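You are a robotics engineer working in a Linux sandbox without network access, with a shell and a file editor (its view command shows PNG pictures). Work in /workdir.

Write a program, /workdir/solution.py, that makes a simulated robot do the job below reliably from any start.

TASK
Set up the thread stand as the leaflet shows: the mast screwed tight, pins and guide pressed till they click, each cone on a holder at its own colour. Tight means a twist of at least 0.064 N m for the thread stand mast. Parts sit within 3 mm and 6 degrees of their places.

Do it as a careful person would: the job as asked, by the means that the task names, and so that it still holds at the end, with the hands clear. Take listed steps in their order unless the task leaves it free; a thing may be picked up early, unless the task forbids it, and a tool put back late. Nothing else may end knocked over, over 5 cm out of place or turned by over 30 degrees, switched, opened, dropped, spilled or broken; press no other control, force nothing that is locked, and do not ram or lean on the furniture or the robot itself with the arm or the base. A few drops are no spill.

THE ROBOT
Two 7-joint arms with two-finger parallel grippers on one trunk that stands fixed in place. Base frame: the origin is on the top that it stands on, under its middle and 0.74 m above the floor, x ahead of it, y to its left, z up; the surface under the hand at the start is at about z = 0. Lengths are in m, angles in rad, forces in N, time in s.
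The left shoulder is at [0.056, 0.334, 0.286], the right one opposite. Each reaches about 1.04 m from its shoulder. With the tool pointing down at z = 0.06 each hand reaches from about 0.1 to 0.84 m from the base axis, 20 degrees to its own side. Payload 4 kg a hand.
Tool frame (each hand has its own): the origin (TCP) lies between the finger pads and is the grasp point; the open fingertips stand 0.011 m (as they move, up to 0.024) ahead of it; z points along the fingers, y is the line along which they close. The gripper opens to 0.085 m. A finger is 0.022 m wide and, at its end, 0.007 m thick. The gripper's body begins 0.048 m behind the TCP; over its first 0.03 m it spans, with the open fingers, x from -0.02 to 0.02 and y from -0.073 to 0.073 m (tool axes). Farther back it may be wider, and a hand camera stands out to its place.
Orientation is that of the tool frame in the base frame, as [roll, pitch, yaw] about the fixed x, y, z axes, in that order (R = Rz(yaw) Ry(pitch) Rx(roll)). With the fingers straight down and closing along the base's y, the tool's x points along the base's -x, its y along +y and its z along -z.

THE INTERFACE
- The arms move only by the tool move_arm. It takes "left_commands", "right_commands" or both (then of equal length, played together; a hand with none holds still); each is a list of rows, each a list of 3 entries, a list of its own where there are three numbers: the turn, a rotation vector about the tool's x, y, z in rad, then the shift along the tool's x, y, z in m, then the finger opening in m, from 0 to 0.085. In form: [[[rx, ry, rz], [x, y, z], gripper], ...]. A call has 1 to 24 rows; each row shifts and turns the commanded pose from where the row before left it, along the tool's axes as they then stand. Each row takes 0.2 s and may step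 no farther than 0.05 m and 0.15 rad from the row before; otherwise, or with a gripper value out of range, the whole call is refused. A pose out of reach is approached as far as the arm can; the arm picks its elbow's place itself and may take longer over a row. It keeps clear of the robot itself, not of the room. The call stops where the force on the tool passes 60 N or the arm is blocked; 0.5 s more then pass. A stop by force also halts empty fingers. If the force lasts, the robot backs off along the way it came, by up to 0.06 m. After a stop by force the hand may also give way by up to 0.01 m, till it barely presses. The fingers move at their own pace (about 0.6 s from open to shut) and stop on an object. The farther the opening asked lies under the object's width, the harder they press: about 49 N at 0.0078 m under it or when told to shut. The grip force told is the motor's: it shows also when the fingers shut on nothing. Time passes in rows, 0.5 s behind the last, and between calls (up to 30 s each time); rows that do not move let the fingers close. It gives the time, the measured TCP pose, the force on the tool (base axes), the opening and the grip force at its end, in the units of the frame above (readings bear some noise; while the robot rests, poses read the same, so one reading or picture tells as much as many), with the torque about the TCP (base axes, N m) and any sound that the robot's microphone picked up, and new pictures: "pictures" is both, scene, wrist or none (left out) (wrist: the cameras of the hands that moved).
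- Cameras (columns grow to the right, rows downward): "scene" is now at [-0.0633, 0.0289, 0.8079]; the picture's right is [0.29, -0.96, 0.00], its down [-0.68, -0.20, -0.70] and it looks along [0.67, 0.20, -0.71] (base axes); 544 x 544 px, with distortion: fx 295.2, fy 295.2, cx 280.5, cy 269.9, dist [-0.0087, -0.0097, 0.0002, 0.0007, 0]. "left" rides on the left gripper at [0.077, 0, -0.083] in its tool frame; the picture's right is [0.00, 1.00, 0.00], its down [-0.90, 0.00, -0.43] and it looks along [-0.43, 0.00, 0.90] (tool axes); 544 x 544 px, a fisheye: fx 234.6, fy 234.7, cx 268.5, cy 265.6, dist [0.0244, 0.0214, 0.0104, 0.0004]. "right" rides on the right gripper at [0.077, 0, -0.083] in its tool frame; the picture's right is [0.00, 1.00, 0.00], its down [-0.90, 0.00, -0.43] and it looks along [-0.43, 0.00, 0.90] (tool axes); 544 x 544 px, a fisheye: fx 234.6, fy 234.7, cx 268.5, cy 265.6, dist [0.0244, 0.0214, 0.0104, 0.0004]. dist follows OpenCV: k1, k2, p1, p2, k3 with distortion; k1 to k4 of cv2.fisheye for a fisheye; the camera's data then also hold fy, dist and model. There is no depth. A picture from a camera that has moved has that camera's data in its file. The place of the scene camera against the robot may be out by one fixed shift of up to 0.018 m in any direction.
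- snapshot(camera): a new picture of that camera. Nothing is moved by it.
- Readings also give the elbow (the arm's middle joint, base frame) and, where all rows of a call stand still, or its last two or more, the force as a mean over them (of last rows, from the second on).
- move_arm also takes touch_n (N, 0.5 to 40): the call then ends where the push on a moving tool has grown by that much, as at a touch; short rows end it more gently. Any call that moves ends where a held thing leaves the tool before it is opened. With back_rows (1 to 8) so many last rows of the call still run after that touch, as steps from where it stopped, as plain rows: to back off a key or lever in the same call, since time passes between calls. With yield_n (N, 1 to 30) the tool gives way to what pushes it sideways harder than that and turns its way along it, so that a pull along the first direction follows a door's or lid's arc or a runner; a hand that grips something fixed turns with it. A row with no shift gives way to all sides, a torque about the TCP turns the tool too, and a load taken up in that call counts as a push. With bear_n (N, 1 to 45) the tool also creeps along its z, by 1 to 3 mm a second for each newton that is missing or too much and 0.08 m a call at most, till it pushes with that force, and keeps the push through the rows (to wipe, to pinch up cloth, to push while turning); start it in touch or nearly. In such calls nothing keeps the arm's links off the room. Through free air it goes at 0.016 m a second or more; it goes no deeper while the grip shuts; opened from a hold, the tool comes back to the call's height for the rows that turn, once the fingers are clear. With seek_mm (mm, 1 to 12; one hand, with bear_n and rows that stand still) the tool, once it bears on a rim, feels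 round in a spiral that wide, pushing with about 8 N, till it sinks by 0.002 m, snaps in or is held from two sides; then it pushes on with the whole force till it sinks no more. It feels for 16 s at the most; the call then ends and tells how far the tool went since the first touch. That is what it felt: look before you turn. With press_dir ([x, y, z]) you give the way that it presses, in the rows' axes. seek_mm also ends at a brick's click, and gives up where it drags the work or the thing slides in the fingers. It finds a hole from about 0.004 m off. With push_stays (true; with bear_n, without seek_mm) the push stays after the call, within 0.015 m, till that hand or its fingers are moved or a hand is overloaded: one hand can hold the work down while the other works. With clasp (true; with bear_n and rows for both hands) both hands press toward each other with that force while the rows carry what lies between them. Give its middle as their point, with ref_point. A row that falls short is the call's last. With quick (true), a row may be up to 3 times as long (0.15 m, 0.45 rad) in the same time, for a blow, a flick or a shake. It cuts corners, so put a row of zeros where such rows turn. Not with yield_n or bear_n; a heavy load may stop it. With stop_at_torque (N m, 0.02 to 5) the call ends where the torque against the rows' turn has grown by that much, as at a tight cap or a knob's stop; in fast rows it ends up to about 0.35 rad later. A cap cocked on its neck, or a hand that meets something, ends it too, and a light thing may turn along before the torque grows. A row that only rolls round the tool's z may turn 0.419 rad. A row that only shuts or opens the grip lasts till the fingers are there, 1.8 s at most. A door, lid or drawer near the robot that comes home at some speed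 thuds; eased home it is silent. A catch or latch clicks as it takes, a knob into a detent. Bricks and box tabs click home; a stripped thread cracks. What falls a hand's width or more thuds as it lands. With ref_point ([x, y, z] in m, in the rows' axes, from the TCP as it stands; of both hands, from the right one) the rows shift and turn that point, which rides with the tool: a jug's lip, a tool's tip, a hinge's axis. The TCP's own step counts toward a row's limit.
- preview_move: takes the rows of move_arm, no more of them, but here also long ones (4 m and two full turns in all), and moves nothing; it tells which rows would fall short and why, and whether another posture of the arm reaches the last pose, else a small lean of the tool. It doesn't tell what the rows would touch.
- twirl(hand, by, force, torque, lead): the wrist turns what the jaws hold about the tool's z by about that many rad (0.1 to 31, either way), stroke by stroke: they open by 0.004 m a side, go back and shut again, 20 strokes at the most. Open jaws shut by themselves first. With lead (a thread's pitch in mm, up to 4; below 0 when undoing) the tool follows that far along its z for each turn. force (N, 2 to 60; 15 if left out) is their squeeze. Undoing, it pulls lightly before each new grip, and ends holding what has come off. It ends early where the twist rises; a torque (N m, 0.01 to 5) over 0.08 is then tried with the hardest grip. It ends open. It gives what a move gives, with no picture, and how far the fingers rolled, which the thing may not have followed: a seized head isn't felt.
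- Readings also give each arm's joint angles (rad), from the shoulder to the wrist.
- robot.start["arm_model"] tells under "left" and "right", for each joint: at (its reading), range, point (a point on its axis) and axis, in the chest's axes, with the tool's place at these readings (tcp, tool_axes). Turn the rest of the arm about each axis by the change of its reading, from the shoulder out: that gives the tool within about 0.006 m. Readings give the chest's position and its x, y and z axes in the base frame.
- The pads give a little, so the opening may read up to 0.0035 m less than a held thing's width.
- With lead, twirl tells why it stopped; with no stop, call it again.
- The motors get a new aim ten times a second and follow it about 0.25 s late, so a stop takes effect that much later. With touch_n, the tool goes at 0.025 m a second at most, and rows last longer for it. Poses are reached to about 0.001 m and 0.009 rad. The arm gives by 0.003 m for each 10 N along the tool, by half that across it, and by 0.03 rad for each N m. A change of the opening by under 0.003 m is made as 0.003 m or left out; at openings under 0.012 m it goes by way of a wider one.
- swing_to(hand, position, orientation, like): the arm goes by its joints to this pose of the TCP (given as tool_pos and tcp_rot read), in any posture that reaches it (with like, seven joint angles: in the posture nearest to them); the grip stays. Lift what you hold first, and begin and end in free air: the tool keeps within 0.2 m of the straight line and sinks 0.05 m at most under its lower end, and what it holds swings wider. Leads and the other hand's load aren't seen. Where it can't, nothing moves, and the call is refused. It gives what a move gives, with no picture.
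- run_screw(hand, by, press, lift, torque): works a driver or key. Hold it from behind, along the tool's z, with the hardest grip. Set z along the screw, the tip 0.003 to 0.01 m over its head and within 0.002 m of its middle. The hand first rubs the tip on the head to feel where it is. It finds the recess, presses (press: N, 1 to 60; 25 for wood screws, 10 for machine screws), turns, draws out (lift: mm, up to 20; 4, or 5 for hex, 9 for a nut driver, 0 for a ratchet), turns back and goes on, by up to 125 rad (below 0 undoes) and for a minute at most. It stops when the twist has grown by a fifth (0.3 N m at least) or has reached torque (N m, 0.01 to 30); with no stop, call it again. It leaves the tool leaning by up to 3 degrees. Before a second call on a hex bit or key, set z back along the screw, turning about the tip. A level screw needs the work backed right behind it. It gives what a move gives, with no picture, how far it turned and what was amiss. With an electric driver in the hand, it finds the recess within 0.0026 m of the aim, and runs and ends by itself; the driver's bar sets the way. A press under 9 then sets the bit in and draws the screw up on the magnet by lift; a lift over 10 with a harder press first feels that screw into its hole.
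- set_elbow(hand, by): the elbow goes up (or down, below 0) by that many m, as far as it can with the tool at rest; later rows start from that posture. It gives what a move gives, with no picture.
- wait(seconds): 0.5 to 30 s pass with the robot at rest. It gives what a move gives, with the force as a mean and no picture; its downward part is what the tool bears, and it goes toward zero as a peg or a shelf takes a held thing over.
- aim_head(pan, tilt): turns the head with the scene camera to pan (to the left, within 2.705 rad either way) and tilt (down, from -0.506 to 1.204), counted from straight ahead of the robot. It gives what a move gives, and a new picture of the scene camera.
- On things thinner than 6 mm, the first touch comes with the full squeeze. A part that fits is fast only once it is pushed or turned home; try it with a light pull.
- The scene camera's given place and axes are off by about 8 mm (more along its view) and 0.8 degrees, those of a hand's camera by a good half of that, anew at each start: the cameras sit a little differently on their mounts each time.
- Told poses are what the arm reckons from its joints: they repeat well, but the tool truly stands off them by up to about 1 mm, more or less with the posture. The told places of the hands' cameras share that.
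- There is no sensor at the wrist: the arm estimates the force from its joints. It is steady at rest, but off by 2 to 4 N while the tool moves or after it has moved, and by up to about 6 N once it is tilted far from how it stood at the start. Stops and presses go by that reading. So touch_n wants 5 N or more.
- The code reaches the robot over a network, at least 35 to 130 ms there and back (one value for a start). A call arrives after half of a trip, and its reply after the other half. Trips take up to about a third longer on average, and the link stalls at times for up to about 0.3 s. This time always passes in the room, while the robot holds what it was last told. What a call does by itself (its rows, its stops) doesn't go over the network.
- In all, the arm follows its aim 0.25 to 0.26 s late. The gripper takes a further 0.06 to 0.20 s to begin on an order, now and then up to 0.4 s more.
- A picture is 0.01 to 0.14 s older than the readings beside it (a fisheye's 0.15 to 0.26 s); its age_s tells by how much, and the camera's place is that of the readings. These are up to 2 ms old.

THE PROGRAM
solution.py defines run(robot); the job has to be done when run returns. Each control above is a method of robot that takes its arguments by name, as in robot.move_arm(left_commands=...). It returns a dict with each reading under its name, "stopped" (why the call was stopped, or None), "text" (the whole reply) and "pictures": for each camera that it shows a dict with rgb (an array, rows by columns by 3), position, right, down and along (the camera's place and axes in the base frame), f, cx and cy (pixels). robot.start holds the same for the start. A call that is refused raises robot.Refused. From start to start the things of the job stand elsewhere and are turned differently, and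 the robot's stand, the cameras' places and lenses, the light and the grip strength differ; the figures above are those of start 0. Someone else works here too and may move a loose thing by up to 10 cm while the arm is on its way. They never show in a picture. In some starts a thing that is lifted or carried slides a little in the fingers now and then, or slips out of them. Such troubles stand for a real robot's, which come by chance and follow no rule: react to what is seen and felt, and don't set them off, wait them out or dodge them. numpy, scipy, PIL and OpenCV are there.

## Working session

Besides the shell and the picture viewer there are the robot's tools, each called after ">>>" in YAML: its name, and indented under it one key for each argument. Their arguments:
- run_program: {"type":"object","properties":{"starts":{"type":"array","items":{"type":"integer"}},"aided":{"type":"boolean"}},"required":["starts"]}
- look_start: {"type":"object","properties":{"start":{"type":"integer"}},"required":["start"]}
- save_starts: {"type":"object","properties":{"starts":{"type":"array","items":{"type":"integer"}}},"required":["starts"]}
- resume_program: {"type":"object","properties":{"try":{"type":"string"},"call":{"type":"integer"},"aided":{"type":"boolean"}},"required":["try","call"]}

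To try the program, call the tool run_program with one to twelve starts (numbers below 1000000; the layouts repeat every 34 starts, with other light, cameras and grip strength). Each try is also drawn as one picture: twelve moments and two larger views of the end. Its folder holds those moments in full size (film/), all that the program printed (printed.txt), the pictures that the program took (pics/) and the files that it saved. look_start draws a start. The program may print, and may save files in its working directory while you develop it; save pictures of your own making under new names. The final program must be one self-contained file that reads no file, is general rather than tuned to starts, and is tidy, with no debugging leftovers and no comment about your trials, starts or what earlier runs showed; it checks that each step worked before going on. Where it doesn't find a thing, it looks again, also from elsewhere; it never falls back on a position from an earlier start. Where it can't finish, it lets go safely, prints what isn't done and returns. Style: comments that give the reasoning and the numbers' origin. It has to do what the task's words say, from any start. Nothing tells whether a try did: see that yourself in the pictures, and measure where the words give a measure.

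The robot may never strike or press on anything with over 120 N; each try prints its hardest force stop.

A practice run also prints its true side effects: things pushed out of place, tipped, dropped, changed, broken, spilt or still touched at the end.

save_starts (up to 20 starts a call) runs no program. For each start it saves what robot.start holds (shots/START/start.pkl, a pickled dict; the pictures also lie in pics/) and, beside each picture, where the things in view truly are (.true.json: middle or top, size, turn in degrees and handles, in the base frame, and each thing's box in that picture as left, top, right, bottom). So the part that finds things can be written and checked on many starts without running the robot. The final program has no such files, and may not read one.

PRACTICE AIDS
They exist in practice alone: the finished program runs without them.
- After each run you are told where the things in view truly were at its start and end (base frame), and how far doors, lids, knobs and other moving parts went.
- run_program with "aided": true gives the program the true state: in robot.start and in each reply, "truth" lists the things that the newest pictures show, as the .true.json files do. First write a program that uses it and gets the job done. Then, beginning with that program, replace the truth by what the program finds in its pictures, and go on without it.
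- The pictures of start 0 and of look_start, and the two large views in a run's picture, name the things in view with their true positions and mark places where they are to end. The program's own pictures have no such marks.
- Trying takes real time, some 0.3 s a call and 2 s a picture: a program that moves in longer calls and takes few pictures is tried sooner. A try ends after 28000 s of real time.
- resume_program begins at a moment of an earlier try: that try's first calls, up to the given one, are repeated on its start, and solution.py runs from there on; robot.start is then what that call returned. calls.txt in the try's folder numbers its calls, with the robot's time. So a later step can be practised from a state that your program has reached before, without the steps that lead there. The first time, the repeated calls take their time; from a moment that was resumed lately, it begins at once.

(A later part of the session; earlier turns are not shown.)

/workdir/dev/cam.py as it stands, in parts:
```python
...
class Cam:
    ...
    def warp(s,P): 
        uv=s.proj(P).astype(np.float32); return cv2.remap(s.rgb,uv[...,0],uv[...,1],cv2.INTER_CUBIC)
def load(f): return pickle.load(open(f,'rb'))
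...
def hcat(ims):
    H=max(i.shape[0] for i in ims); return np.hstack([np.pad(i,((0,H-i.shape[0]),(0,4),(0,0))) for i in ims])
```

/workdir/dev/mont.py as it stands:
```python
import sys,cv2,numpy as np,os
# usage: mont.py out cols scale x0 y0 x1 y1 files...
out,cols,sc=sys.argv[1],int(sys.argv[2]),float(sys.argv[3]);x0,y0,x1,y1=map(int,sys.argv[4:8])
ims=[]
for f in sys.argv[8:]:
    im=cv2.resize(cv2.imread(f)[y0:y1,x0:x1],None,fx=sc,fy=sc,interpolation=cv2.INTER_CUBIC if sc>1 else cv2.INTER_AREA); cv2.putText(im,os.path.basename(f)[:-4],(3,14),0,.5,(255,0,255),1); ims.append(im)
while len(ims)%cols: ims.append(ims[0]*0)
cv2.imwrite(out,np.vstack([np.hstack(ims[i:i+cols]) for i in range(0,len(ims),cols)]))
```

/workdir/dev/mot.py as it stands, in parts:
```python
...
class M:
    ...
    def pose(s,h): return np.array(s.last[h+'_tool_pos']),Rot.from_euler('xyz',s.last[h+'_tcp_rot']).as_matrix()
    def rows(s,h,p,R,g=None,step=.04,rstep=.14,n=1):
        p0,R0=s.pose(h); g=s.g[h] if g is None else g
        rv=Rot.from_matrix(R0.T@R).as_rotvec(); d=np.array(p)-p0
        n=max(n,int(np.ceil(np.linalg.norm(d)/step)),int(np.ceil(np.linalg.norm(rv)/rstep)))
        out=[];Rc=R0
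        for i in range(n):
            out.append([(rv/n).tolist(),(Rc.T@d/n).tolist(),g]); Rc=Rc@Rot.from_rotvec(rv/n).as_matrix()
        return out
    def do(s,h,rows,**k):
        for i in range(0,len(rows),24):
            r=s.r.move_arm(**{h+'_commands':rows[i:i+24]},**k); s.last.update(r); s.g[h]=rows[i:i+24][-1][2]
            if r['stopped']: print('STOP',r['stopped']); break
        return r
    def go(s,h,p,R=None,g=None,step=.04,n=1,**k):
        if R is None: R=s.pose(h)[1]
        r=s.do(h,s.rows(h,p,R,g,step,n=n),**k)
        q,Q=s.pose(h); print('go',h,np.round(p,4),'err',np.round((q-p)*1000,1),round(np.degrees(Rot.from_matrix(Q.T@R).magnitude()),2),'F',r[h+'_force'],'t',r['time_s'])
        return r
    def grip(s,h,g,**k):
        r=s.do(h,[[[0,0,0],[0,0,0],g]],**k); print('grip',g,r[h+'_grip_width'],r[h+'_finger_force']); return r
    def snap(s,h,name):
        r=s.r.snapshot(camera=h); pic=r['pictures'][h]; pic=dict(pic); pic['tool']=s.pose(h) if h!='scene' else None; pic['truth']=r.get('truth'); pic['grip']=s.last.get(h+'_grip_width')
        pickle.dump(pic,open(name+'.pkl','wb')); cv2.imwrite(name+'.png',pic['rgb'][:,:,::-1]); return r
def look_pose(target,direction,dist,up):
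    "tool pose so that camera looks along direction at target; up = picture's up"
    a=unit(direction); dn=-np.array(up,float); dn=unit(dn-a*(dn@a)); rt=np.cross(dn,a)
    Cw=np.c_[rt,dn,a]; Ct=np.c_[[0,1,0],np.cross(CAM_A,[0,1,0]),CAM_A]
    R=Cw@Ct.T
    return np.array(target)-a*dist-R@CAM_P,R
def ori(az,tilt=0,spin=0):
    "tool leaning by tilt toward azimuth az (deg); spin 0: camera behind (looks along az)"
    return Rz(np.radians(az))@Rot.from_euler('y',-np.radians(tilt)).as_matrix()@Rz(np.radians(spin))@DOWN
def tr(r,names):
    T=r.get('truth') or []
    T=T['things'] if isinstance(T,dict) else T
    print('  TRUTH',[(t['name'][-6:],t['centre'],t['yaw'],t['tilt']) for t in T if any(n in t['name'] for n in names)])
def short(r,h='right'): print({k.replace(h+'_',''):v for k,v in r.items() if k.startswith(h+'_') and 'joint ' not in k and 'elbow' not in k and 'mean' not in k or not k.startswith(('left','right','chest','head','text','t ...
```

```bash
cd /workdir; cat dev/mot.py > solution.py; cat >> solution.py <<'E'
def run(robot):
    m=M(robot)
    for tq in (.08,.1,.12,.16,.22,.3,.45):
        r=robot.twirl(hand='right',by=1.5,force=15,lead=1.25,torque=tq); m.last.update(r); print(tq); short(r)
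        tr(robot.snapshot(camera='scene'),['mast','foot'])
E
```

```text
(no output)
```

>>> resume_program:
  try: "runs/009_start20"
  call: 64
  aided: true

```text
start 20: the program ran to its end; ended at 264 s after 14 calls; force stops 0; side effects: none; picture: runs/010_start20/film.png
truly, at the start (base frame, m): thread stand foot middle [0.44, -0.086, 0.023], turned 85.0 degrees; cone holder middle [0.619, 0.015, 0.027], turned 106.0 degrees; red thread cone middle [0.507, 0.057, 0.048], turned 93.0 degrees; cone holder middle [0.646, 0.131, 0.027], turned 167.0 degrees; yellow thread cone middle [0.543, 0.209, 0.048], turned 90.0 degrees; cone holder middle [0.628, 0.241, 0.027], turned 170.0 degrees; blue thread cone middle [0.44, 0.189, 0.048], turned 62.0 degrees; thread stand mast middle [0.623, -0.306, 0.089], turned 90.0 degrees; spool pin middle [0.624, -0.141, 0.052], turned 90.0 degrees; spool pin middle [0.624, -0.194, 0.052], turned 90.0 degrees; spool pin middle [0.624, -0.247, 0.052], turned 90.0 degrees; thread guide middle [0.522, -0.251, 0.018], turned 90.0 degrees; thread stand project board middle [0.494, -0.041, 0.013], turned 90.0 degrees; thread stand leaflet middle [0.161, -0.024, 0.133], turned 90.0 degrees
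truly, at the end (base frame, m): thread stand foot middle [0.44, -0.086, 0.023], turned 85.0 degrees; cone holder middle [0.619, 0.015, 0.027], turned 106.0 degrees; red thread cone middle [0.507, 0.057, 0.048], turned 93.0 degrees; cone holder middle [0.646, 0.131, 0.027], turned 167.0 degrees; yellow thread cone middle [0.543, 0.209, 0.048], turned 90.0 degrees; cone holder middle [0.628, 0.241, 0.027], turned 170.0 degrees; blue thread cone middle [0.44, 0.189, 0.048], turned 62.0 degrees; thread stand mast middle [0.44, -0.086, 0.105], turned 92.0 degrees; spool pin middle [0.624, -0.141, 0.052], turned 90.0 degrees; spool pin middle [0.624, -0.194, 0.052], turned 90.0 degrees; spool pin middle [0.624, -0.247, 0.052], turned 90.0 degrees; thread guide middle [0.521, -0.251, 0.018], turned 90.0 degrees; thread stand project board middle [0.494, -0.041, 0.013], turned 90.0 degrees; thread stand leaflet middle [0.161, -0.024, 0.133], turned 90.0 degrees
rokes': 2}
  TRUTH [('d foot', [0.44, -0.086, 0.023], 85.0, 0), ('d mast', [0.44, -0.086, 0.105], 95.0, 0)]
0.1
{'stopped': 'the twist at the wrist rose to the torque asked for', 'time_s': 200.2, 'tool_pos': [0.4398, -0.087, 0.1652], 'tcp_rot': [3.14, 0.002, -2.048], 'force': [1.9, -1.6, -0.5], 'moment': [0.28, 0.21, 0.01], 'grip_width': 0.032, 'finger_force': 0.1, 'fingers rolled': 0.035, 'strokes': 2}
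  TRUTH [('d foot', [0.44, -0.086, 0.023], 85.0, 0), ('d mast', [0.44, -0.086, 0.105], 93.0, 0)]
0.12
{'stopped': 'the twist at the wrist rose to the torque asked for', 'time_s': 212.1, 'tool_pos': [0.4399, -0.0867, 0.1651], 'tcp_rot': [-3.142, 0.003, -2.166], 'force': [3.2, -0.8, -1.8], 'moment': [0.13, 0.49, 0.06], 'grip_width': 0.032, 'finger_force': 0.1, 'fingers rolled': 0.035, 'strokes': 2}
  TRUTH [('d foot', [0.44, -0.086, 0.023], 85.0, 0), ('d mast', [0.44, -0.086, 0.105], 92.0, 0)]
0.16
{'stopped': 'the twist at the wrist rose to the torque asked for', 'time_s': 223.7, 'tool_pos': [0.4404, -0.0861, 0.1651], 'tcp_rot': [-3.142, 0.005, -2.315], 'force': [2.5, -2.2, 0.9], 'moment': [0.39, 0.42, 0.1], 'grip_width': 0.0316, 'finger_force': 0.0, 'fingers rolled': 0.035, 'strokes': 2}
  TRUTH [('d foot', [0.44, -0.086, 0.023], 85.0, 0), ('d mast', [0.44, -0.086, 0.105], 91.0, 0)]
0.22
{'stopped': 'the twist at the wrist rose to the torque asked for', 'time_s': 235.0, 'tool_pos': [0.4406, -0.0859, 0.165], 'tcp_rot': [3.142, 0.005, -2.449], 'force': [0.8, -1.9, -0.2], 'moment': [0.37, 0.18, 0.0], 'grip_width': 0.0316, 'finger_force': 0.1, 'fingers rolled': 0.035, 'strokes': 2}
  TRUTH [('d foot', [0.44, -0.086, 0.023], 85.0, 0), ('d mast', [0.44, -0.086, 0.105], 91.0, 0)]
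0.3
{'stopped': 'the twist at the wrist rose to the torque asked for', 'time_s': 246.3, 'tool_pos': [0.4409, -0.0859, 0.1649], 'tcp_rot': [3.141, 0.005, -2.597], 'force': [1.8, -1.2, -1.2], 'moment': [0.15, 0.24, -0.04], 'grip_width': 0.032, 'finger_force': 0.1, 'fingers rolled': 0.035, 'strokes': 2}
  TRUTH [('d foot', [0.44, -0.086, 0.023], 85.0, 0), ('d mast', [0.44, -0.086, 0.105], 93.0, 0)]
0.45
{'stopped': 'the twist at the wrist rose to the torque asked for', 'time_s': 263.7, 'tool_pos': [0.441, -0.0864, 0.1646], 'tcp_rot': [-3.142, 0.007, -2.939], 'force': [2.6, -0.2, -2.4], 'moment': [0.12, 0.38, 0.12], 'grip_width': 0.0316, 'finger_force': 0.0, 'fingers rolled': 0.192, 'strokes': 2}
  TRUTH [('d foot', [0.44, -0.086, 0.023], 85.0, 0), ('d mast', [0.44, -0.086, 0.105], 92.0, 0)]
```

```bash
cd /workdir; cat dev/mot.py > solution.py; cat >> solution.py <<'E'
def run(robot):
    m=M(robot)
    r=m.grip('right',0); short(r)
    for i in range(22):
        r=m.do('right',[[[0,0,.025 if i<14 else .1],[0,0,0],0]]+[[[0,0,0],[0,0,0],0]]*2)
        T=robot.snapshot(camera='scene')['truth']; T=T['things'] if isinstance(T,dict) else T
        print(i,r['right_tcp_rot'][2],r['right_moment'][2],r['right_force'],[t['yaw'] for t in T if 'mast' in t['name'] or 'foot' in t['name']],[k+str(v) for k,v in r.items() if 'sound' in k or 'heard' in k])
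E
```

```text
(no output)
```

>>> resume_program:
  try: "runs/009_start20"
  call: 64
  aided: true

```text
start 20: the program ran to its end; ended at 210 s after 45 calls; force stops 0; side effects: ts mast is still touched; picture: runs/011_start20/film.png
truly, at the start (base frame, m): thread stand foot middle [0.44, -0.086, 0.023], turned 85.0 degrees; cone holder middle [0.619, 0.015, 0.027], turned 106.0 degrees; red thread cone middle [0.507, 0.057, 0.048], turned 93.0 degrees; cone holder middle [0.646, 0.131, 0.027], turned 167.0 degrees; yellow thread cone middle [0.543, 0.209, 0.048], turned 90.0 degrees; cone holder middle [0.628, 0.241, 0.027], turned 170.0 degrees; blue thread cone middle [0.44, 0.189, 0.048], turned 62.0 degrees; thread stand mast middle [0.623, -0.306, 0.089], turned 90.0 degrees; spool pin middle [0.624, -0.141, 0.052], turned 90.0 degrees; spool pin middle [0.624, -0.194, 0.052], turned 90.0 degrees; spool pin middle [0.624, -0.247, 0.052], turned 90.0 degrees; thread guide middle [0.522, -0.251, 0.018], turned 90.0 degrees; thread stand project board middle [0.494, -0.041, 0.013], turned 90.0 degrees; thread stand leaflet middle [0.161, -0.024, 0.133], turned 90.0 degrees
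truly, at the end (base frame, m): thread stand foot middle [0.44, -0.086, 0.023], turned 85.0 degrees; cone holder middle [0.619, 0.015, 0.027], turned 106.0 degrees; red thread cone middle [0.507, 0.057, 0.048], turned 93.0 degrees; cone holder middle [0.646, 0.131, 0.027], turned 167.0 degrees; yellow thread cone middle [0.543, 0.209, 0.048], turned 90.0 degrees; cone holder middle [0.628, 0.241, 0.027], turned 170.0 degrees; blue thread cone middle [0.44, 0.189, 0.048], turned 62.0 degrees; thread stand mast middle [0.44, -0.086, 0.105], turned 89.0 degrees; spool pin middle [0.624, -0.141, 0.052], turned 90.0 degrees; spool pin middle [0.624, -0.194, 0.052], turned 90.0 degrees; spool pin middle [0.623, -0.247, 0.052], turned 90.0 degrees; thread guide middle [0.521, -0.251, 0.018], turned 90.0 degrees; thread stand project board middle [0.494, -0.041, 0.013], turned 90.0 degrees; thread stand leaflet middle [0.161, -0.024, 0.133], turned 90.0 degrees
grip 0 0.0218 43.9
{'stopped': None, 'time_s': 179.2, 'tool_pos': [0.4398, -0.0871, 0.1655], 'tcp_rot': [3.136, 0.002, -1.939], 'force': [1.7, -0.8, -0.6], 'moment': [0.27, 0.23, 0.02], 'grip_width': 0.0218, 'finger_force': 43.9}
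0 -1.964 0.13 [2.4, -0.5, -0.6] [85.0, 98.0] []
1 -1.986 0.09 [2.6, -0.6, -1.5] [85.0, 96.0] []
2 -2.009 0.07 [3.0, -1.0, -0.8] [85.0, 95.0] []
3 -2.032 0.08 [1.8, -0.2, -2.0] [85.0, 94.0] []
4 -2.06 0.09 [1.7, -0.5, -1.3] [85.0, 92.0] []
5 -2.084 0.08 [1.1, -1.3, -1.3] [85.0, 91.0] []
6 -2.101 0.17 [0.9, -0.8, -0.4] [85.0, 90.0] []
7 -2.126 0.39 [2.9, -1.4, 0.2] [85.0, 90.0] []
8 -2.148 0.41 [0.1, -0.7, -1.1] [85.0, 90.0] []
9 -2.173 0.39 [0.1, 0.4, -1.3] [85.0, 90.0] []
10 -2.204 0.43 [0.4, 0.7, -0.6] [85.0, 90.0] []
11 -2.225 0.31 [0.7, 0.1, -0.8] [85.0, 90.0] []
12 -2.255 0.38 [1.4, -0.4, -0.3] [85.0, 90.0] []
13 -2.278 0.26 [1.7, -0.5, -0.1] [85.0, 90.0] []
14 -2.375 0.44 [2.6, -1.5, -0.3] [85.0, 90.0] []
15 -2.472 0.55 [2.4, -0.7, -0.4] [85.0, 89.0] []
16 -2.573 0.46 [0.3, -0.6, -0.6] [85.0, 89.0] []
17 -2.677 0.38 [0.6, -0.7, -1.6] [85.0, 89.0] []
18 -2.777 0.29 [2.0, -1.9, 0.4] [85.0, 89.0] []
19 -2.878 0.32 [4.0, -1.6, 0.2] [85.0, 89.0] []
20 -2.971 0.65 [2.4, -2.0, 1.1] [85.0, 89.0] []
21 -3.075 0.49 [1.3, -1.5, -0.5] [85.0, 89.0] []
```

```bash
cd /workdir; cat dev/mot.py > solution.py; cat >> solution.py <<'E'
def run(robot):
    m=M(robot); m.g['right']=.032
    h='right'
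    def go2(p,R=None,g=None):
        m.do(h,m.rows(h,p,m.pose(h)[1] if R is None else R,g))
        for i in range(4):
            if np.linalg.norm(m.pose(h)[0]-p)<.0004: break
            m.do(h,m.rows(h,p,m.pose(h)[1] if R is None else R,g))
    foot=np.array([.44,-.086]); 
    boss={c:foot+.052*np.array([np.cos(a),np.sin(a)]) for c,a in zip('byr',np.radians(85+30+np.array([0,-120,120])))}
    go2([.44,-.086,.27]); go2([.5,-.2,.3],ori(0))
    p,R=look_pose([.5,-.2,.40],[0,-1,-.1],.22,[0,0,1])
    m.go('left',[.5,.3,.35]); m.go('left',p,R); robot.wait(seconds=.5)
    for i,a in enumerate((0,45,90,-90)):
        go2([.5,-.2,.3],ori(a),.02); pickle.dump(m.pose('right'),open(f'rp{i}.pkl','wb')); m.snap('left',f'hand{i}')
    m.go('left',[.45,.3,.35],ori(0))
    go2([.5,-.2,.3],ori(0))
    go2([.624,-.141,.2],ori(0),.04); go2([.624,-.141,.092],ori(0)); m.snap(h,'pin0'); m.grip(h,0); m.snap(h,'pin1')
    go2([.624,-.141,.22],ori(0))
    b=boss['r']; print(b)
    go2([b[0]-.05,b[1]-.05,.3],ori(5)); go2([*b,.3],ori(5)); go2([*b,.12],ori(5)); m.snap(h,'pin2')
    for i in range(30):
        r=m.do(h,[[[0,0,0],[0,0,.002],0]]); print(r['right_tool_pos'],r['right_force'],[k+str(v) for k,v in r.items() if not k.startswith(('left','right','chest','head','text','truth','pictures','time','stopped'))])
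        if r['right_force'][2]>45: break
    m.grip(h,.03); m.snap(h,'pin3'); tr(robot.snapshot(camera='scene'),['pin','foot'])
E
```

```text
(no output)
```

>>> resume_program:
  try: "runs/009_start20"
  call: 64
  aided: true

```text
start 20: the program ran to its end; ended at 273 s after 94 calls; force stops 0; side effects: none; picture: runs/012_start20/film.png
truly, at the start (base frame, m): thread stand foot middle [0.44, -0.086, 0.023], turned 85.0 degrees; cone holder middle [0.619, 0.015, 0.027], turned 106.0 degrees; red thread cone middle [0.507, 0.057, 0.048], turned 93.0 degrees; cone holder middle [0.646, 0.131, 0.027], turned 167.0 degrees; yellow thread cone middle [0.543, 0.209, 0.048], turned 90.0 degrees; cone holder middle [0.628, 0.241, 0.027], turned 170.0 degrees; blue thread cone middle [0.44, 0.189, 0.048], turned 62.0 degrees; thread stand mast middle [0.623, -0.306, 0.089], turned 90.0 degrees; spool pin middle [0.624, -0.141, 0.052], turned 90.0 degrees; spool pin middle [0.624, -0.194, 0.052], turned 90.0 degrees; spool pin middle [0.624, -0.247, 0.052], turned 90.0 degrees; thread guide middle [0.522, -0.251, 0.018], turned 90.0 degrees; thread stand project board middle [0.494, -0.041, 0.013], turned 90.0 degrees; thread stand leaflet middle [0.161, -0.024, 0.133], turned 90.0 degrees
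truly, at the end (base frame, m): thread stand foot middle [0.44, -0.086, 0.023], turned 85.0 degrees; cone holder middle [0.619, 0.015, 0.027], turned 106.0 degrees; red thread cone middle [0.507, 0.057, 0.048], turned 93.0 degrees; cone holder middle [0.646, 0.131, 0.027], turned 167.0 degrees; yellow thread cone middle [0.543, 0.209, 0.048], turned 90.0 degrees; cone holder middle [0.628, 0.241, 0.027], turned 170.0 degrees; blue thread cone middle [0.44, 0.189, 0.048], turned 62.0 degrees; thread stand mast middle [0.44, -0.086, 0.105], turned 99.0 degrees; spool pin middle [0.411, -0.129, 0.063], turned 93.0 degrees; spool pin middle [0.624, -0.247, 0.052], turned 90.0 degrees; thread guide middle [0.522, -0.251, 0.018], turned 90.0 degrees; thread stand project board middle [0.494, -0.041, 0.013], turned 90.0 degrees; thread stand leaflet middle [0.161, -0.024, 0.133], turned 90.0 degrees
go left [0.5  0.3  0.35] err [-0.1  0.1 -0.4] 0.2 F [0.7, -0.4, -1.3] t 188.7
go left [ 0.5    -0.0852  0.3775] err [ 0.7 -0.2 -0.1] 0.22 F [2.2, 0.3, 1.8] t 192.7
go left [0.45 0.3  0.35] err [-0.1  0.5 -0.1] 0.28 F [0.4, -0.3, 1.2] t 217.6
grip 0 0.0082 43.0
[ 0.41017403 -0.12859591]
[0.4102, -0.1289, 0.1175] [1.4, -0.1, 0.4] []
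[0.4101, -0.129, 0.115] [2.3, 0.0, 0.5] []
[0.4101, -0.1289, 0.1131] [2.8, -0.3, -0.7] []
[0.41, -0.1289, 0.112] [1.7, -0.9, -0.4] []
[0.4102, -0.1289, 0.1106] [1.7, -1.0, 1.8] []
[0.41, -0.129, 0.1092] [1.5, -0.1, 2.8] []
[0.4102, -0.1289, 0.1078] [1.0, 0.3, 5.8] []
[0.4102, -0.1288, 0.1065] [0.3, -0.1, 6.9] []
[0.4102, -0.1288, 0.1041] [0.8, 0.7, 8.2] ['heardsnap']
[0.4105, -0.129, 0.1033] [0.8, 0.5, 10.6] []
[0.4106, -0.129, 0.1032] [-0.1, 0.2, 15.6] []
[0.411, -0.129, 0.1032] [-0.4, -0.2, 20.2] []
[0.411, -0.1288, 0.1028] [-1.2, -0.3, 22.5] []
[0.4111, -0.1288, 0.1027] [-0.7, -0.4, 26.6] []
[0.4123, -0.1288, 0.102] [0.0, -0.9, 28.9] []
[0.4128, -0.1287, 0.1008] [-0.5, -1.0, 29.8] []
[0.4132, -0.1286, 0.0988] [0.1, -0.9, 29.4] []
[0.4134, -0.1285, 0.0967] [0.0, -1.6, 28.8] []
[0.4134, -0.1286, 0.095] [0.3, -1.5, 28.9] []
[0.4139, -0.1287, 0.093] [0.0, -2.2, 29.9] []
[0.4135, -0.1285, 0.0912] [-0.3, -1.1, 30.2] []
[0.4138, -0.1287, 0.0892] [0.3, -1.5, 30.2] []
[0.4136, -0.1286, 0.087] [1.5, -2.4, 29.0] []
[0.4134, -0.1285, 0.0846] [1.2, -1.7, 29.2] []
[0.4135, -0.1286, 0.0828] [1.7, -0.7, 29.8] []
[0.4136, -0.1286, 0.0806] [1.5, 0.0, 30.1] []
[0.4135, -0.1287, 0.0783] [2.4, -1.2, 29.6] []
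[0.4134, -0.1287, 0.0762] [2.1, -0.7, 28.9] []
[0.4135, -0.1286, 0.0739] [1.5, -0.3, 29.6] []
[0.4136, -0.1288, 0.0721] [1.4, -0.1, 28.9] []
grip 0.03 0.0304 0.1
  TRUTH [('d foot', [0.44, -0.086, 0.023], 85.0, 0), ('ol pin', [0.411, -0.129, 0.063], 93.0, 1), ('ol pin', [0.624, -0.247, 0.052], 90.0, 0)]
```

```bash
cd /workdir/dev; cat > hv.py <<'E'
from cam import *
D='../runs/012_start20/'
ims=[]
for i in range(4):
    c=Cam(load(D+f'hand{i}.pkl')); p,R=load(D+f'rp{i}.pkl'); ppm=2200
    u=np.arange(-.11,.11,1/ppm); z=np.arange(-.19,.03,1/ppm)
    im=c.warp(p+u[None,:,None]*np.array([-1,0,0])+z[:,None,None]*R[:,2]).copy()
    im=(255*(im/255.)**.55).astype(np.uint8)
    for zz in np.arange(-.18,.03,.02):
        y=int((zz+.19)*ppm); cv2.putText(im,'%d'%round(zz*1000),(0,y+4),0,.35,(255,0,255))
        for uu in np.arange(-.1,.11,.02): cv2.circle(im,(int((uu+.11)*ppm),y),2 if abs(uu)<1e-6 else 1,(255,0,255),-1)
    ims.append(im)
b=hcat([cv2.resize(load(D+f'pin{i}.pkl')['rgb'][190:430,150:390],(484,484),interpolation=cv2.INTER_CUBIC) for i in range(4)]); a=hcat(ims); w=min(a.shape[1],b.shape[1])
cv2.imwrite('a.png',np.vstack([a[:,:w],b[:,:w]])[:,:,::-1])
E
python3 hv.py
```

```text
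(no output)
```

View /workdir/dev/a.png

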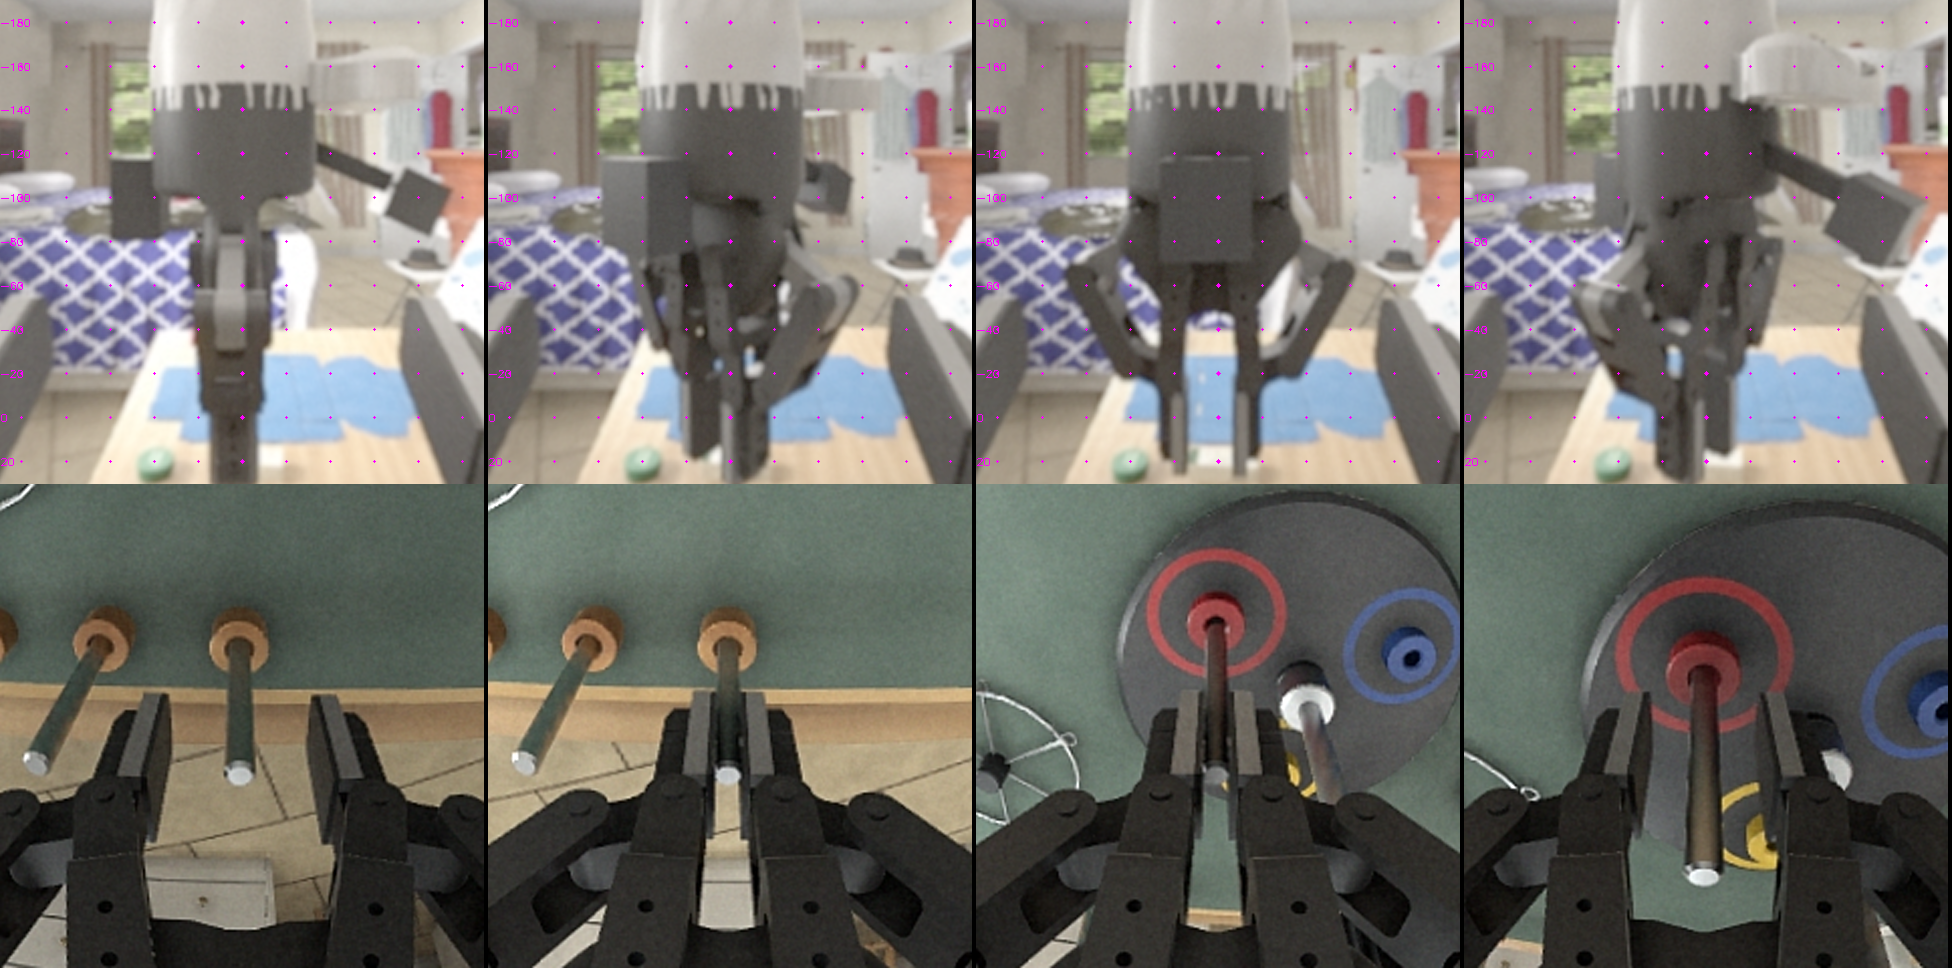

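```bash
cd /workdir; cat >> dev/mot.py <<'E'
def go2(m,h,p,R=None,g=None):
    p=np.array(p); R=m.pose(h)[1] if R is None else R
    r=m.do(h,m.rows(h,p,R,g))
    for i in range(4):
        if np.linalg.norm(m.pose(h)[0]-p)<.0004: break
        r=m.do(h,m.rows(h,p,R,g))
    return r
def extra(r): return [k+':'+str(v) for k,v in r.items() if v and not k.startswith(('left','right','chest','head ','text','truth','pictures','time'))]
def press(m,h,n,dz,fmax,verbose=True):
    f0=np.array(m.last[h+'_force'])
    for i in range(n):
        R=m.pose(h)[1]
        r=m.do(h,[[[0,0,0],(R.T@[0,0,-dz]).tolist(),m.g[h]]]); f=np.array(r[h+'_force'])-f0
        if verbose or extra(r): print(r[h+'_tool_pos'],np.round(f,1),extra(r))
        if f[2]>fmax: break
    print('  end',r[h+'_tool_pos'],np.round(f,1))
E
cat dev/mot.py > solution.py; cat >> solution.py <<'E'
def run(robot):
    m=M(robot); m.g['right']=.03
    h='right'; G=lambda *a:go2(m,h,*a)
    b=np.array([.4102,-.1286])
    G([*b,.25],ori(5)); G([.619,.015,.25],ori(10),.05); G([.619,.015,.038],ori(10)); m.snap(h,'hold0'); m.grip(h,0); G([.619,.015,.25],ori(10)); m.snap(h,'hold1')
    G([*b,.25],ori(10)); 
    for off in (.004,.003,.002,.0013):
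        G([b[0]+off,b[1],.138],ori(10)); print('off',off); 
        if off==.004: m.snap(h,'hold2')
        press(m,h,8,.002,9,False)
        G([b[0]+off,b[1],.138],ori(10))
    G([*b,.138],ori(10)); press(m,h,6,.01,9,False); press(m,h,16,.002,9); m.snap(h,'hold3'); tr(robot.snapshot(camera='scene'),['holder'])
    m.grip(h,.04); G([*b,.25],ori(10));tr(robot.snapshot(camera='scene'),['holder','pin'])
    c=[.507,.057]
    G([*c,.25],ori(10),.07); G([*c,.08],ori(10)); m.snap(h,'cone0'); m.grip(h,0); G([*c,.25],ori(10)); m.snap(h,'cone1')
    G([*b,.25],ori(10)); G([b[0]+.003,b[1],.185],ori(10)); m.snap(h,'cone2'); press(m,h,22,.004,9); m.grip(h,.06); m.snap(h,'cone3'); G([*b,.26],ori(10));tr(robot.snapshot(camera='scene'),['holder','red'])
    c=[.522,-.251]; f=np.array([.44,-.086])
    G([*c,.26],ori(0),.04); G([*c,.037],ori(0)); m.snap(h,'guide0'); m.grip(h,0); G([*c,.26],ori(0)); m.snap(h,'guide1')
    G([*f,.26],ori(0))
    for off in (.003,.002,.0013):
        G([f[0]+off,f[1],.217],ori(0)); print('off',off); 
        press(m,h,8,.0015,5,False)
        G([f[0]+off,f[1],.217],ori(0))
    G([*f,.217],ori(0));m.snap(h,'guide2'); press(m,h,20,.0015,25); m.grip(h,.04); m.snap(h,'guide3');tr(robot.snapshot(camera='scene'),['guide','mast'])
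E
```

```text
(no output)
```

>>> resume_program:
  try: "runs/012_start20"
  call: 158
  aided: true

```text
start 20: the program ran to its end; ended at 471 s after 224 calls; force stops 0; side effects: ts guide is still touched; picture: runs/013_start20/film.png
truly, at the start (base frame, m): thread stand foot middle [0.44, -0.086, 0.023], turned 85.0 degrees; cone holder middle [0.619, 0.015, 0.027], turned 106.0 degrees; red thread cone middle [0.507, 0.057, 0.048], turned 93.0 degrees; cone holder middle [0.646, 0.131, 0.027], turned 167.0 degrees; yellow thread cone middle [0.543, 0.209, 0.048], turned 90.0 degrees; cone holder middle [0.628, 0.241, 0.027], turned 170.0 degrees; blue thread cone middle [0.44, 0.189, 0.048], turned 62.0 degrees; thread stand mast middle [0.623, -0.306, 0.089], turned 90.0 degrees; spool pin middle [0.624, -0.141, 0.052], turned 90.0 degrees; spool pin middle [0.624, -0.194, 0.052], turned 90.0 degrees; spool pin middle [0.624, -0.247, 0.052], turned 90.0 degrees; thread guide middle [0.522, -0.251, 0.018], turned 90.0 degrees; thread stand project board middle [0.494, -0.041, 0.013], turned 90.0 degrees; thread stand leaflet middle [0.161, -0.024, 0.133], turned 90.0 degrees
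truly, at the end (base frame, m): thread stand foot middle [0.445, -0.09, 0.023], turned 85.0 degrees; cone holder middle [0.414, -0.133, 0.049], turned 120.0 degrees; red thread cone middle [0.593, -0.146, 0.03], turned -168.0 degrees; cone holder middle [0.646, 0.131, 0.027], turned 167.0 degrees; yellow thread cone middle [0.543, 0.209, 0.048], turned 90.0 degrees; cone holder middle [0.628, 0.241, 0.027], turned 170.0 degrees; blue thread cone middle [0.44, 0.189, 0.048], turned 62.0 degrees; thread stand mast middle [0.445, -0.09, 0.105], turned 102.0 degrees; spool pin middle [0.414, -0.133, 0.063], turned 82.0 degrees; spool pin middle [0.624, -0.194, 0.052], turned 90.0 degrees; spool pin middle [0.624, -0.247, 0.052], turned 90.0 degrees; thread guide middle [0.438, -0.085, 0.193], turned 89.0 degrees; thread stand project board middle [0.494, -0.041, 0.013], turned 90.0 degrees; thread stand leaflet middle [0.161, -0.024, 0.133], turned 90.0 degrees
8] []
[0.4105, -0.1278, 0.0683] [1.1 1.6 0.9] []
[0.4105, -0.128, 0.066] [ 0.3  0.3 -0.3] []
[0.4104, -0.128, 0.064] [-0.4  0.3  0.2] []
[0.4104, -0.1282, 0.0626] [-0.3  0.1  0.8] []
[0.4105, -0.1283, 0.0603] [-0.5  0.6  0.9] []
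[0.4106, -0.1283, 0.0602] [-0.8  0.2  5.5] []
[0.4106, -0.1283, 0.0602] [-2.5 -0.4 10.6] []
  end [0.4106, -0.1283, 0.0602] [-2.5 -0.4 10.6]
  TRUTH [('holder', [0.411, -0.128, 0.049], 107.0, 0), ('holder', [0.646, 0.131, 0.027], 167.0, 0), ('holder', [0.628, 0.241, 0.027], 170.0, 0)]
grip 0.04 0.0398 0.0
  TRUTH [('holder', [0.411, -0.128, 0.049], 107.0, 0), ('holder', [0.646, 0.131, 0.027], 167.0, 0), ('holder', [0.628, 0.241, 0.027], 170.0, 0), ('ol pin', [0.411, -0.128, 0.063], 93.0, 1), ('ol pin', [0.624, -0.194, 0.052], 90.0, 0), ('ol pin', [0.624, -0.247, 0.052], 90.0, 0)]
grip 0 0.0382 43.2
[0.4126, -0.1294, 0.181] [-0.6  0.1 -0.2] []
[0.4126, -0.129, 0.1773] [-1.1  0.2  0.3] []
[0.413, -0.1294, 0.173] [-1.6  0.1  0.6] []
[0.4128, -0.129, 0.1692] [-0.4  0.5  1.1] []
[0.4128, -0.1293, 0.1653] [-1.4  0.2  0.6] []
[0.413, -0.1299, 0.1602] [-0.6  1.  -0.4] []
[0.413, -0.1292, 0.1571] [0.1 0.1 1.3] []
[0.4132, -0.1292, 0.1533] [ 1.  -0.4  1.8] []
[0.4137, -0.1291, 0.1496] [1.9 0.2 2.4] []
[0.4133, -0.1292, 0.1469] [1.4 0.6 4.5] []
[0.4143, -0.1288, 0.1436] [0.4 0.5 6.7] []
[0.415, -0.1282, 0.1407] [ 2.5 -0.7  9.3] []
  end [0.415, -0.1282, 0.1407] [ 2.5 -0.7  9.3]
grip 0.06 0.0601 0.1
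  TRUTH [('holder', [0.414, -0.133, 0.049], 120.0, 0), ('d cone', [0.593, -0.146, 0.029], -168.0, 95), ('holder', [0.646, 0.131, 0.027], 167.0, 0), ('holder', [0.628, 0.241, 0.027], 170.0, 0)]
grip 0 0.0179 44.5
off 0.003
  end [0.443, -0.0861, 0.2134] [-0.2 -0.1  6.8]
off 0.002
  end [0.442, -0.0861, 0.2135] [-0.5 -0.2  5.7]
off 0.0013
  end [0.4414, -0.0864, 0.2136] [-0.3  0.   7. ]
[0.4402, -0.0855, 0.2162] [ 0.1 -1.3  0.8] []
[0.4401, -0.0854, 0.2147] [ 0.1 -1.7  1.5] []
[0.4404, -0.0853, 0.2134] [-0.3 -2.   2.8] []
[0.4404, -0.0853, 0.2134] [-0.9 -2.1  6.6] []
[0.4405, -0.0853, 0.2134] [-1.3 -2.   8.7] []
[0.4405, -0.0853, 0.2134] [-2.  -2.1 12.5] []
[0.4405, -0.0853, 0.2134] [-2.5 -2.1 14.7] []
[0.4405, -0.0853, 0.2134] [-3.2 -2.3 18.9] []
[0.4406, -0.0853, 0.2134] [-3.7 -2.1 20.8] []
[0.4406, -0.0852, 0.2133] [-4.4 -2.4 24.8] []
[0.4407, -0.0853, 0.2133] [-3.9 -2.  27.1] []
  end [0.4407, -0.0853, 0.2133] [-3.9 -2.  27.1]
grip 0.04 0.0402 0.1
  TRUTH [('d mast', [0.445, -0.09, 0.105], 102.0, 0), (' guide', [0.438, -0.085, 0.193], 89.0, 11)]
```

```bash
cd /workdir/runs/013_start20; head -14 printed.txt; python3 ../../dev/mont.py ../../dev/a.png 6 1.1 120 140 420 440 hold[0-3].png cone[0-3].png guide[0-3].png
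```

```text
grip 0 0.0226 43.7
off 0.004
  end [0.4138, -0.1291, 0.1217] [-1.2  1.  -2. ]
off 0.003
  end [0.413, -0.1284, 0.1218] [1.6 0.5 0.5]
off 0.002
  end [0.4122, -0.1284, 0.1213] [-1.8  1.9  2.9]
off 0.0013
  end [0.4115, -0.1288, 0.1222] [0.  2.3 2.3]
  end [0.4107, -0.1278, 0.0779] [-0.5 -0.8  1.3]
[0.4104, -0.128, 0.0759] [ 0.5 -0.1  0.5] []
[0.4107, -0.128, 0.0744] [0.4 0.2 1.5] []
[0.4104, -0.1279, 0.0722] [0.6 1.8 2.1] []
[0.4104, -0.128, 0.0702] [1.1 1.8 1.8] []
```

View /workdir/dev/a.png

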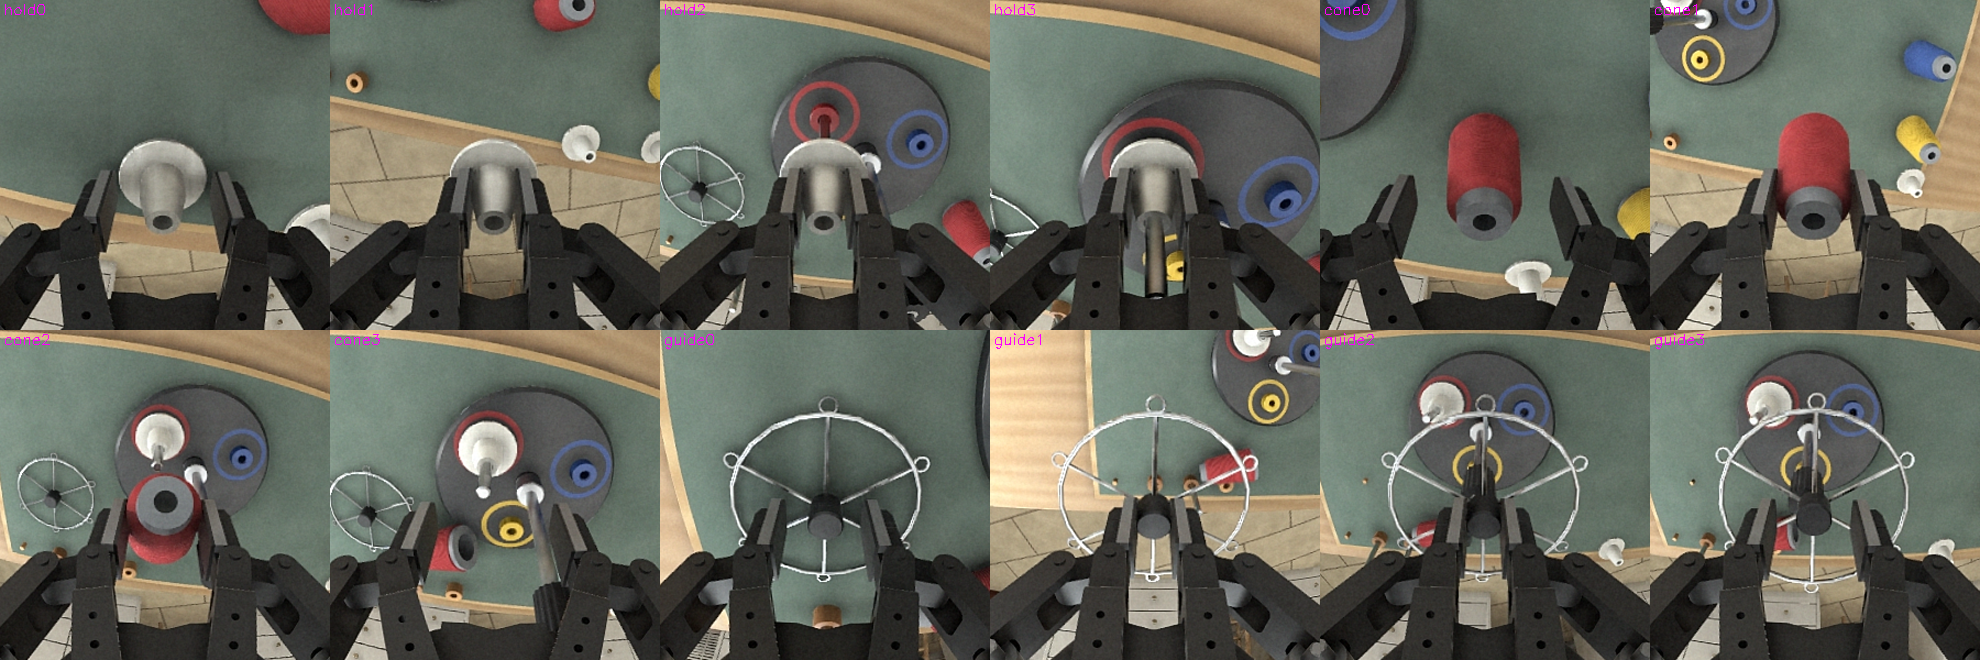

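```bash
cd /workdir; grep -n snapshot runs/013_start20/calls.txt | sed -n '8,22p' | tr '\n' ';'; cat dev/mot.py > solution.py; cat >> solution.py <<'E'
def run(robot):
    m=M(robot); m.g['right']=.04
    h='right'; G=lambda *a:go2(m,h,*a)
    b=np.array([.411,-.128])
    c=[.507,.057]
    G([*c,.28],ori(10),.07); G([*c,.08],ori(10)); m.grip(h,0); G([*c,.28],ori(10)); m.snap(h,'cone1')
    G([b[0]-.02,b[1]-.02,.28],ori(10)); G([b[0]-.004,b[1],.185],ori(10)); m.snap(h,'cone2'); press(m,h,25,.004,9); m.grip(h,.06); m.snap(h,'cone3'); G([*b,.26],ori(10));tr(robot.snapshot(camera='scene'),['holder','red','foot'])
    c=[.522,-.251]; f=np.array([.44,-.086])
    G([*c,.26],ori(0),.04); G([*c,.037],ori(0)); m.grip(h,0); G([*c,.26],ori(0))
    G([*f,.26],ori(0))
    for off in (.004,.003,.002,.0013):
        G([f[0],f[1]+off,.217],ori(0)); print('off',off); 
        press(m,h,8,.0015,5,False)
        G([f[0],f[1]+off,.217],ori(0))
    G([*f,.217],ori(0));m.snap(h,'guide2'); press(m,h,20,.0015,25); m.grip(h,.04); m.snap(h,'guide3');tr(robot.snapshot(camera='scene'),['guide','mast'])
E
```

```text
57:57 62.4 s snapshot;59:59 85.0 s snapshot;61:61 108.4 s snapshot;64:64 177.9 s snapshot;78:78 195.3 s snapshot;84:84 200.6 s snapshot;90:90 205.9 s snapshot;96:96 213.5 s snapshot;113:113 232.5 s snapshot;115:115 233.9 s snapshot;125:125 246.0 s snapshot;157:157 272.6 s snapshot;158:158 272.8 s snapshot;174:174 289.7 s snapshot;181:181 295.9 s snapshot;
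```

```bash
cd /workdir; awk '$1>181 && /snapshot/' runs/013_start20/calls.txt | tr '\n' ';'
```

```text
190 304.4 s snapshot;259 361.5 s snapshot;260 361.6 s snapshot;267 368.6 s snapshot;278 379.3 s snapshot;285 386.5 s snapshot;296 396.3 s snapshot;310 408.4 s snapshot;316 413.2 s snapshot;326 423.0 s snapshot;333 429.7 s snapshot;368 459.6 s snapshot;381 470.7 s snapshot;382 470.8 s snapshot;
```

>>> resume_program:
  try: "runs/013_start20"
  call: 267
  aided: true

```text
start 20: the program ran to its end; ended at 499 s after 142 calls; force stops 0; side effects: none; picture: runs/014_start20/film.png
truly, at the start (base frame, m): thread stand foot middle [0.44, -0.086, 0.023], turned 85.0 degrees; cone holder middle [0.619, 0.015, 0.027], turned 106.0 degrees; red thread cone middle [0.507, 0.057, 0.048], turned 93.0 degrees; cone holder middle [0.646, 0.131, 0.027], turned 167.0 degrees; yellow thread cone middle [0.543, 0.209, 0.048], turned 90.0 degrees; cone holder middle [0.628, 0.241, 0.027], turned 170.0 degrees; blue thread cone middle [0.44, 0.189, 0.048], turned 62.0 degrees; thread stand mast middle [0.623, -0.306, 0.089], turned 90.0 degrees; spool pin middle [0.624, -0.141, 0.052], turned 90.0 degrees; spool pin middle [0.624, -0.194, 0.052], turned 90.0 degrees; spool pin middle [0.624, -0.247, 0.052], turned 90.0 degrees; thread guide middle [0.522, -0.251, 0.018], turned 90.0 degrees; thread stand project board middle [0.494, -0.041, 0.013], turned 90.0 degrees; thread stand leaflet middle [0.161, -0.024, 0.133], turned 90.0 degrees
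truly, at the end (base frame, m): thread stand foot middle [0.44, -0.086, 0.023], turned 85.0 degrees; cone holder middle [0.41, -0.129, 0.049], turned 107.0 degrees; red thread cone middle [0.41, -0.128, 0.074], turned 92.0 degrees; cone holder middle [0.646, 0.131, 0.027], turned 167.0 degrees; yellow thread cone middle [0.543, 0.209, 0.048], turned 90.0 degrees; cone holder middle [0.628, 0.241, 0.027], turned 170.0 degrees; blue thread cone middle [0.44, 0.189, 0.048], turned 62.0 degrees; thread stand mast middle [0.44, -0.086, 0.105], turned 99.0 degrees; spool pin middle [0.41, -0.129, 0.063], turned 93.0 degrees; spool pin middle [0.624, -0.194, 0.052], turned 90.0 degrees; spool pin middle [0.624, -0.247, 0.052], turned 90.0 degrees; thread guide middle [0.44, -0.087, 0.185], turned 90.0 degrees; thread stand project board middle [0.494, -0.041, 0.013], turned 90.0 degrees; thread stand leaflet middle [0.161, -0.024, 0.133], turned 90.0 degrees
truly, parts that move: blue gift box right front ear turns from 90 (shut) to 0 (open) degrees: -0 at the start, -0 to -0 on the way, -0 at the end
grip 0 0.0382 43.6
[0.4076, -0.1279, 0.1808] [0.  0.7 0.9] []
[0.4066, -0.128, 0.1774] [1.3 1.4 0.2] []
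[0.407, -0.1285, 0.1727] [-0.1  2.   0.1] []
[0.407, -0.1281, 0.169] [0.  1.8 0.6] []
[0.407, -0.1278, 0.165] [ 0.6  1.3 -0.5] []
[0.4073, -0.1279, 0.1604] [0.6 2.3 1.7] []
[0.4072, -0.1278, 0.1569] [-0.4  3.2 -0.5] []
[0.4072, -0.1277, 0.1533] [0.8 0.9 0.3] []
[0.407, -0.1273, 0.149] [ 0.7 -0.5 -0.9] []
[0.407, -0.1284, 0.1442] [-0.1  1.9 -0.3] []
[0.4071, -0.128, 0.1408] [ 0.3  1.8 -0.8] []
[0.4074, -0.1279, 0.1368] [-0.1  1.6  0.4] []
[0.4075, -0.1277, 0.133] [ 0.5 -0.5  0.2] []
[0.4076, -0.1275, 0.1293] [ 1.5 -0.6 -1.7] []
[0.4076, -0.1274, 0.1248] [ 1.1  0.  -0.2] []
[0.4076, -0.1278, 0.1204] [ 0.6 -0.5  0.7] []
[0.4077, -0.128, 0.1171] [ 1.4  0.  -0.1] []
[0.4076, -0.1285, 0.1125] [1.4 0.4 0.1] []
[0.4073, -0.1284, 0.1092] [ 2.3 -0.8 -0.3] []
[0.4079, -0.1284, 0.1062] [ 0.6 -0.4  4.8] []
[0.4081, -0.1284, 0.1062] [ 0.7 -0.4 12.3] []
  end [0.4081, -0.1284, 0.1062] [ 0.7 -0.4 12.3]
grip 0.06 0.0605 0.1
  TRUTH [('d foot', [0.44, -0.086, 0.023], 85.0, 0), ('holder', [0.41, -0.129, 0.049], 107.0, 0), ('d cone', [0.409, -0.128, 0.074], 92.0, 0), ('holder', [0.646, 0.131, 0.027], 167.0, 0), ('holder', [0.628, 0.241, 0.027], 170.0, 0)]
grip 0 0.0179 43.2
off 0.004
  end [0.4389, -0.0825, 0.2135] [-1.4  0.5  6.4]
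off 0.003
  end [0.4404, -0.083, 0.2134] [-1.  -0.3  6.6]
off 0.002
  end [0.4399, -0.0842, 0.2134] [-2.1 -0.4  5.8]
off 0.0013
  end [0.4406, -0.085, 0.2119] [-0.4 -1.3  6.5]
[0.4403, -0.0863, 0.2146] [ 0.   0.8 -0.1] []
[0.4403, -0.0865, 0.2134] [0.2 1.4 0.2] []
[0.4402, -0.0865, 0.2121] [0.7 1.4 0.2] []
[0.4404, -0.0864, 0.2101] [ 0.4  2.1 -0.4] []
[0.4405, -0.0865, 0.2093] [0.6 1.2 0.1] []
[0.4406, -0.0864, 0.2078] [0.4 0.6 0. ] []
[0.4401, -0.0865, 0.2064] [3.1 2.6 0.6] []
[0.4404, -0.0865, 0.205] [1.2 1.8 2. ] []
[0.4405, -0.0865, 0.2048] [0.4 1.5 5.8] []
[0.4406, -0.0865, 0.2048] [-0.1  1.5  8. ] []
[0.4407, -0.0865, 0.2047] [-0.3  1.9 12.2] []
[0.4406, -0.0866, 0.2047] [ 0.5  2.1 13.9] []
[0.4406, -0.0866, 0.2047] [ 0.5  2.1 15.8] []
[0.4408, -0.0867, 0.2047] [-0.3  2.2 19.8] []
[0.4409, -0.0868, 0.2046] [ 0.   2.4 22.2] []
[0.4415, -0.0865, 0.2046] [-0.8  1.8 26.1] []
  end [0.4415, -0.0865, 0.2046] [-0.8  1.8 26.1]
grip 0.04 0.0402 0.0
  TRUTH [('d mast', [0.44, -0.086, 0.105], 99.0, 0), (' guide', [0.44, -0.087, 0.185], 90.0, 0)]
```

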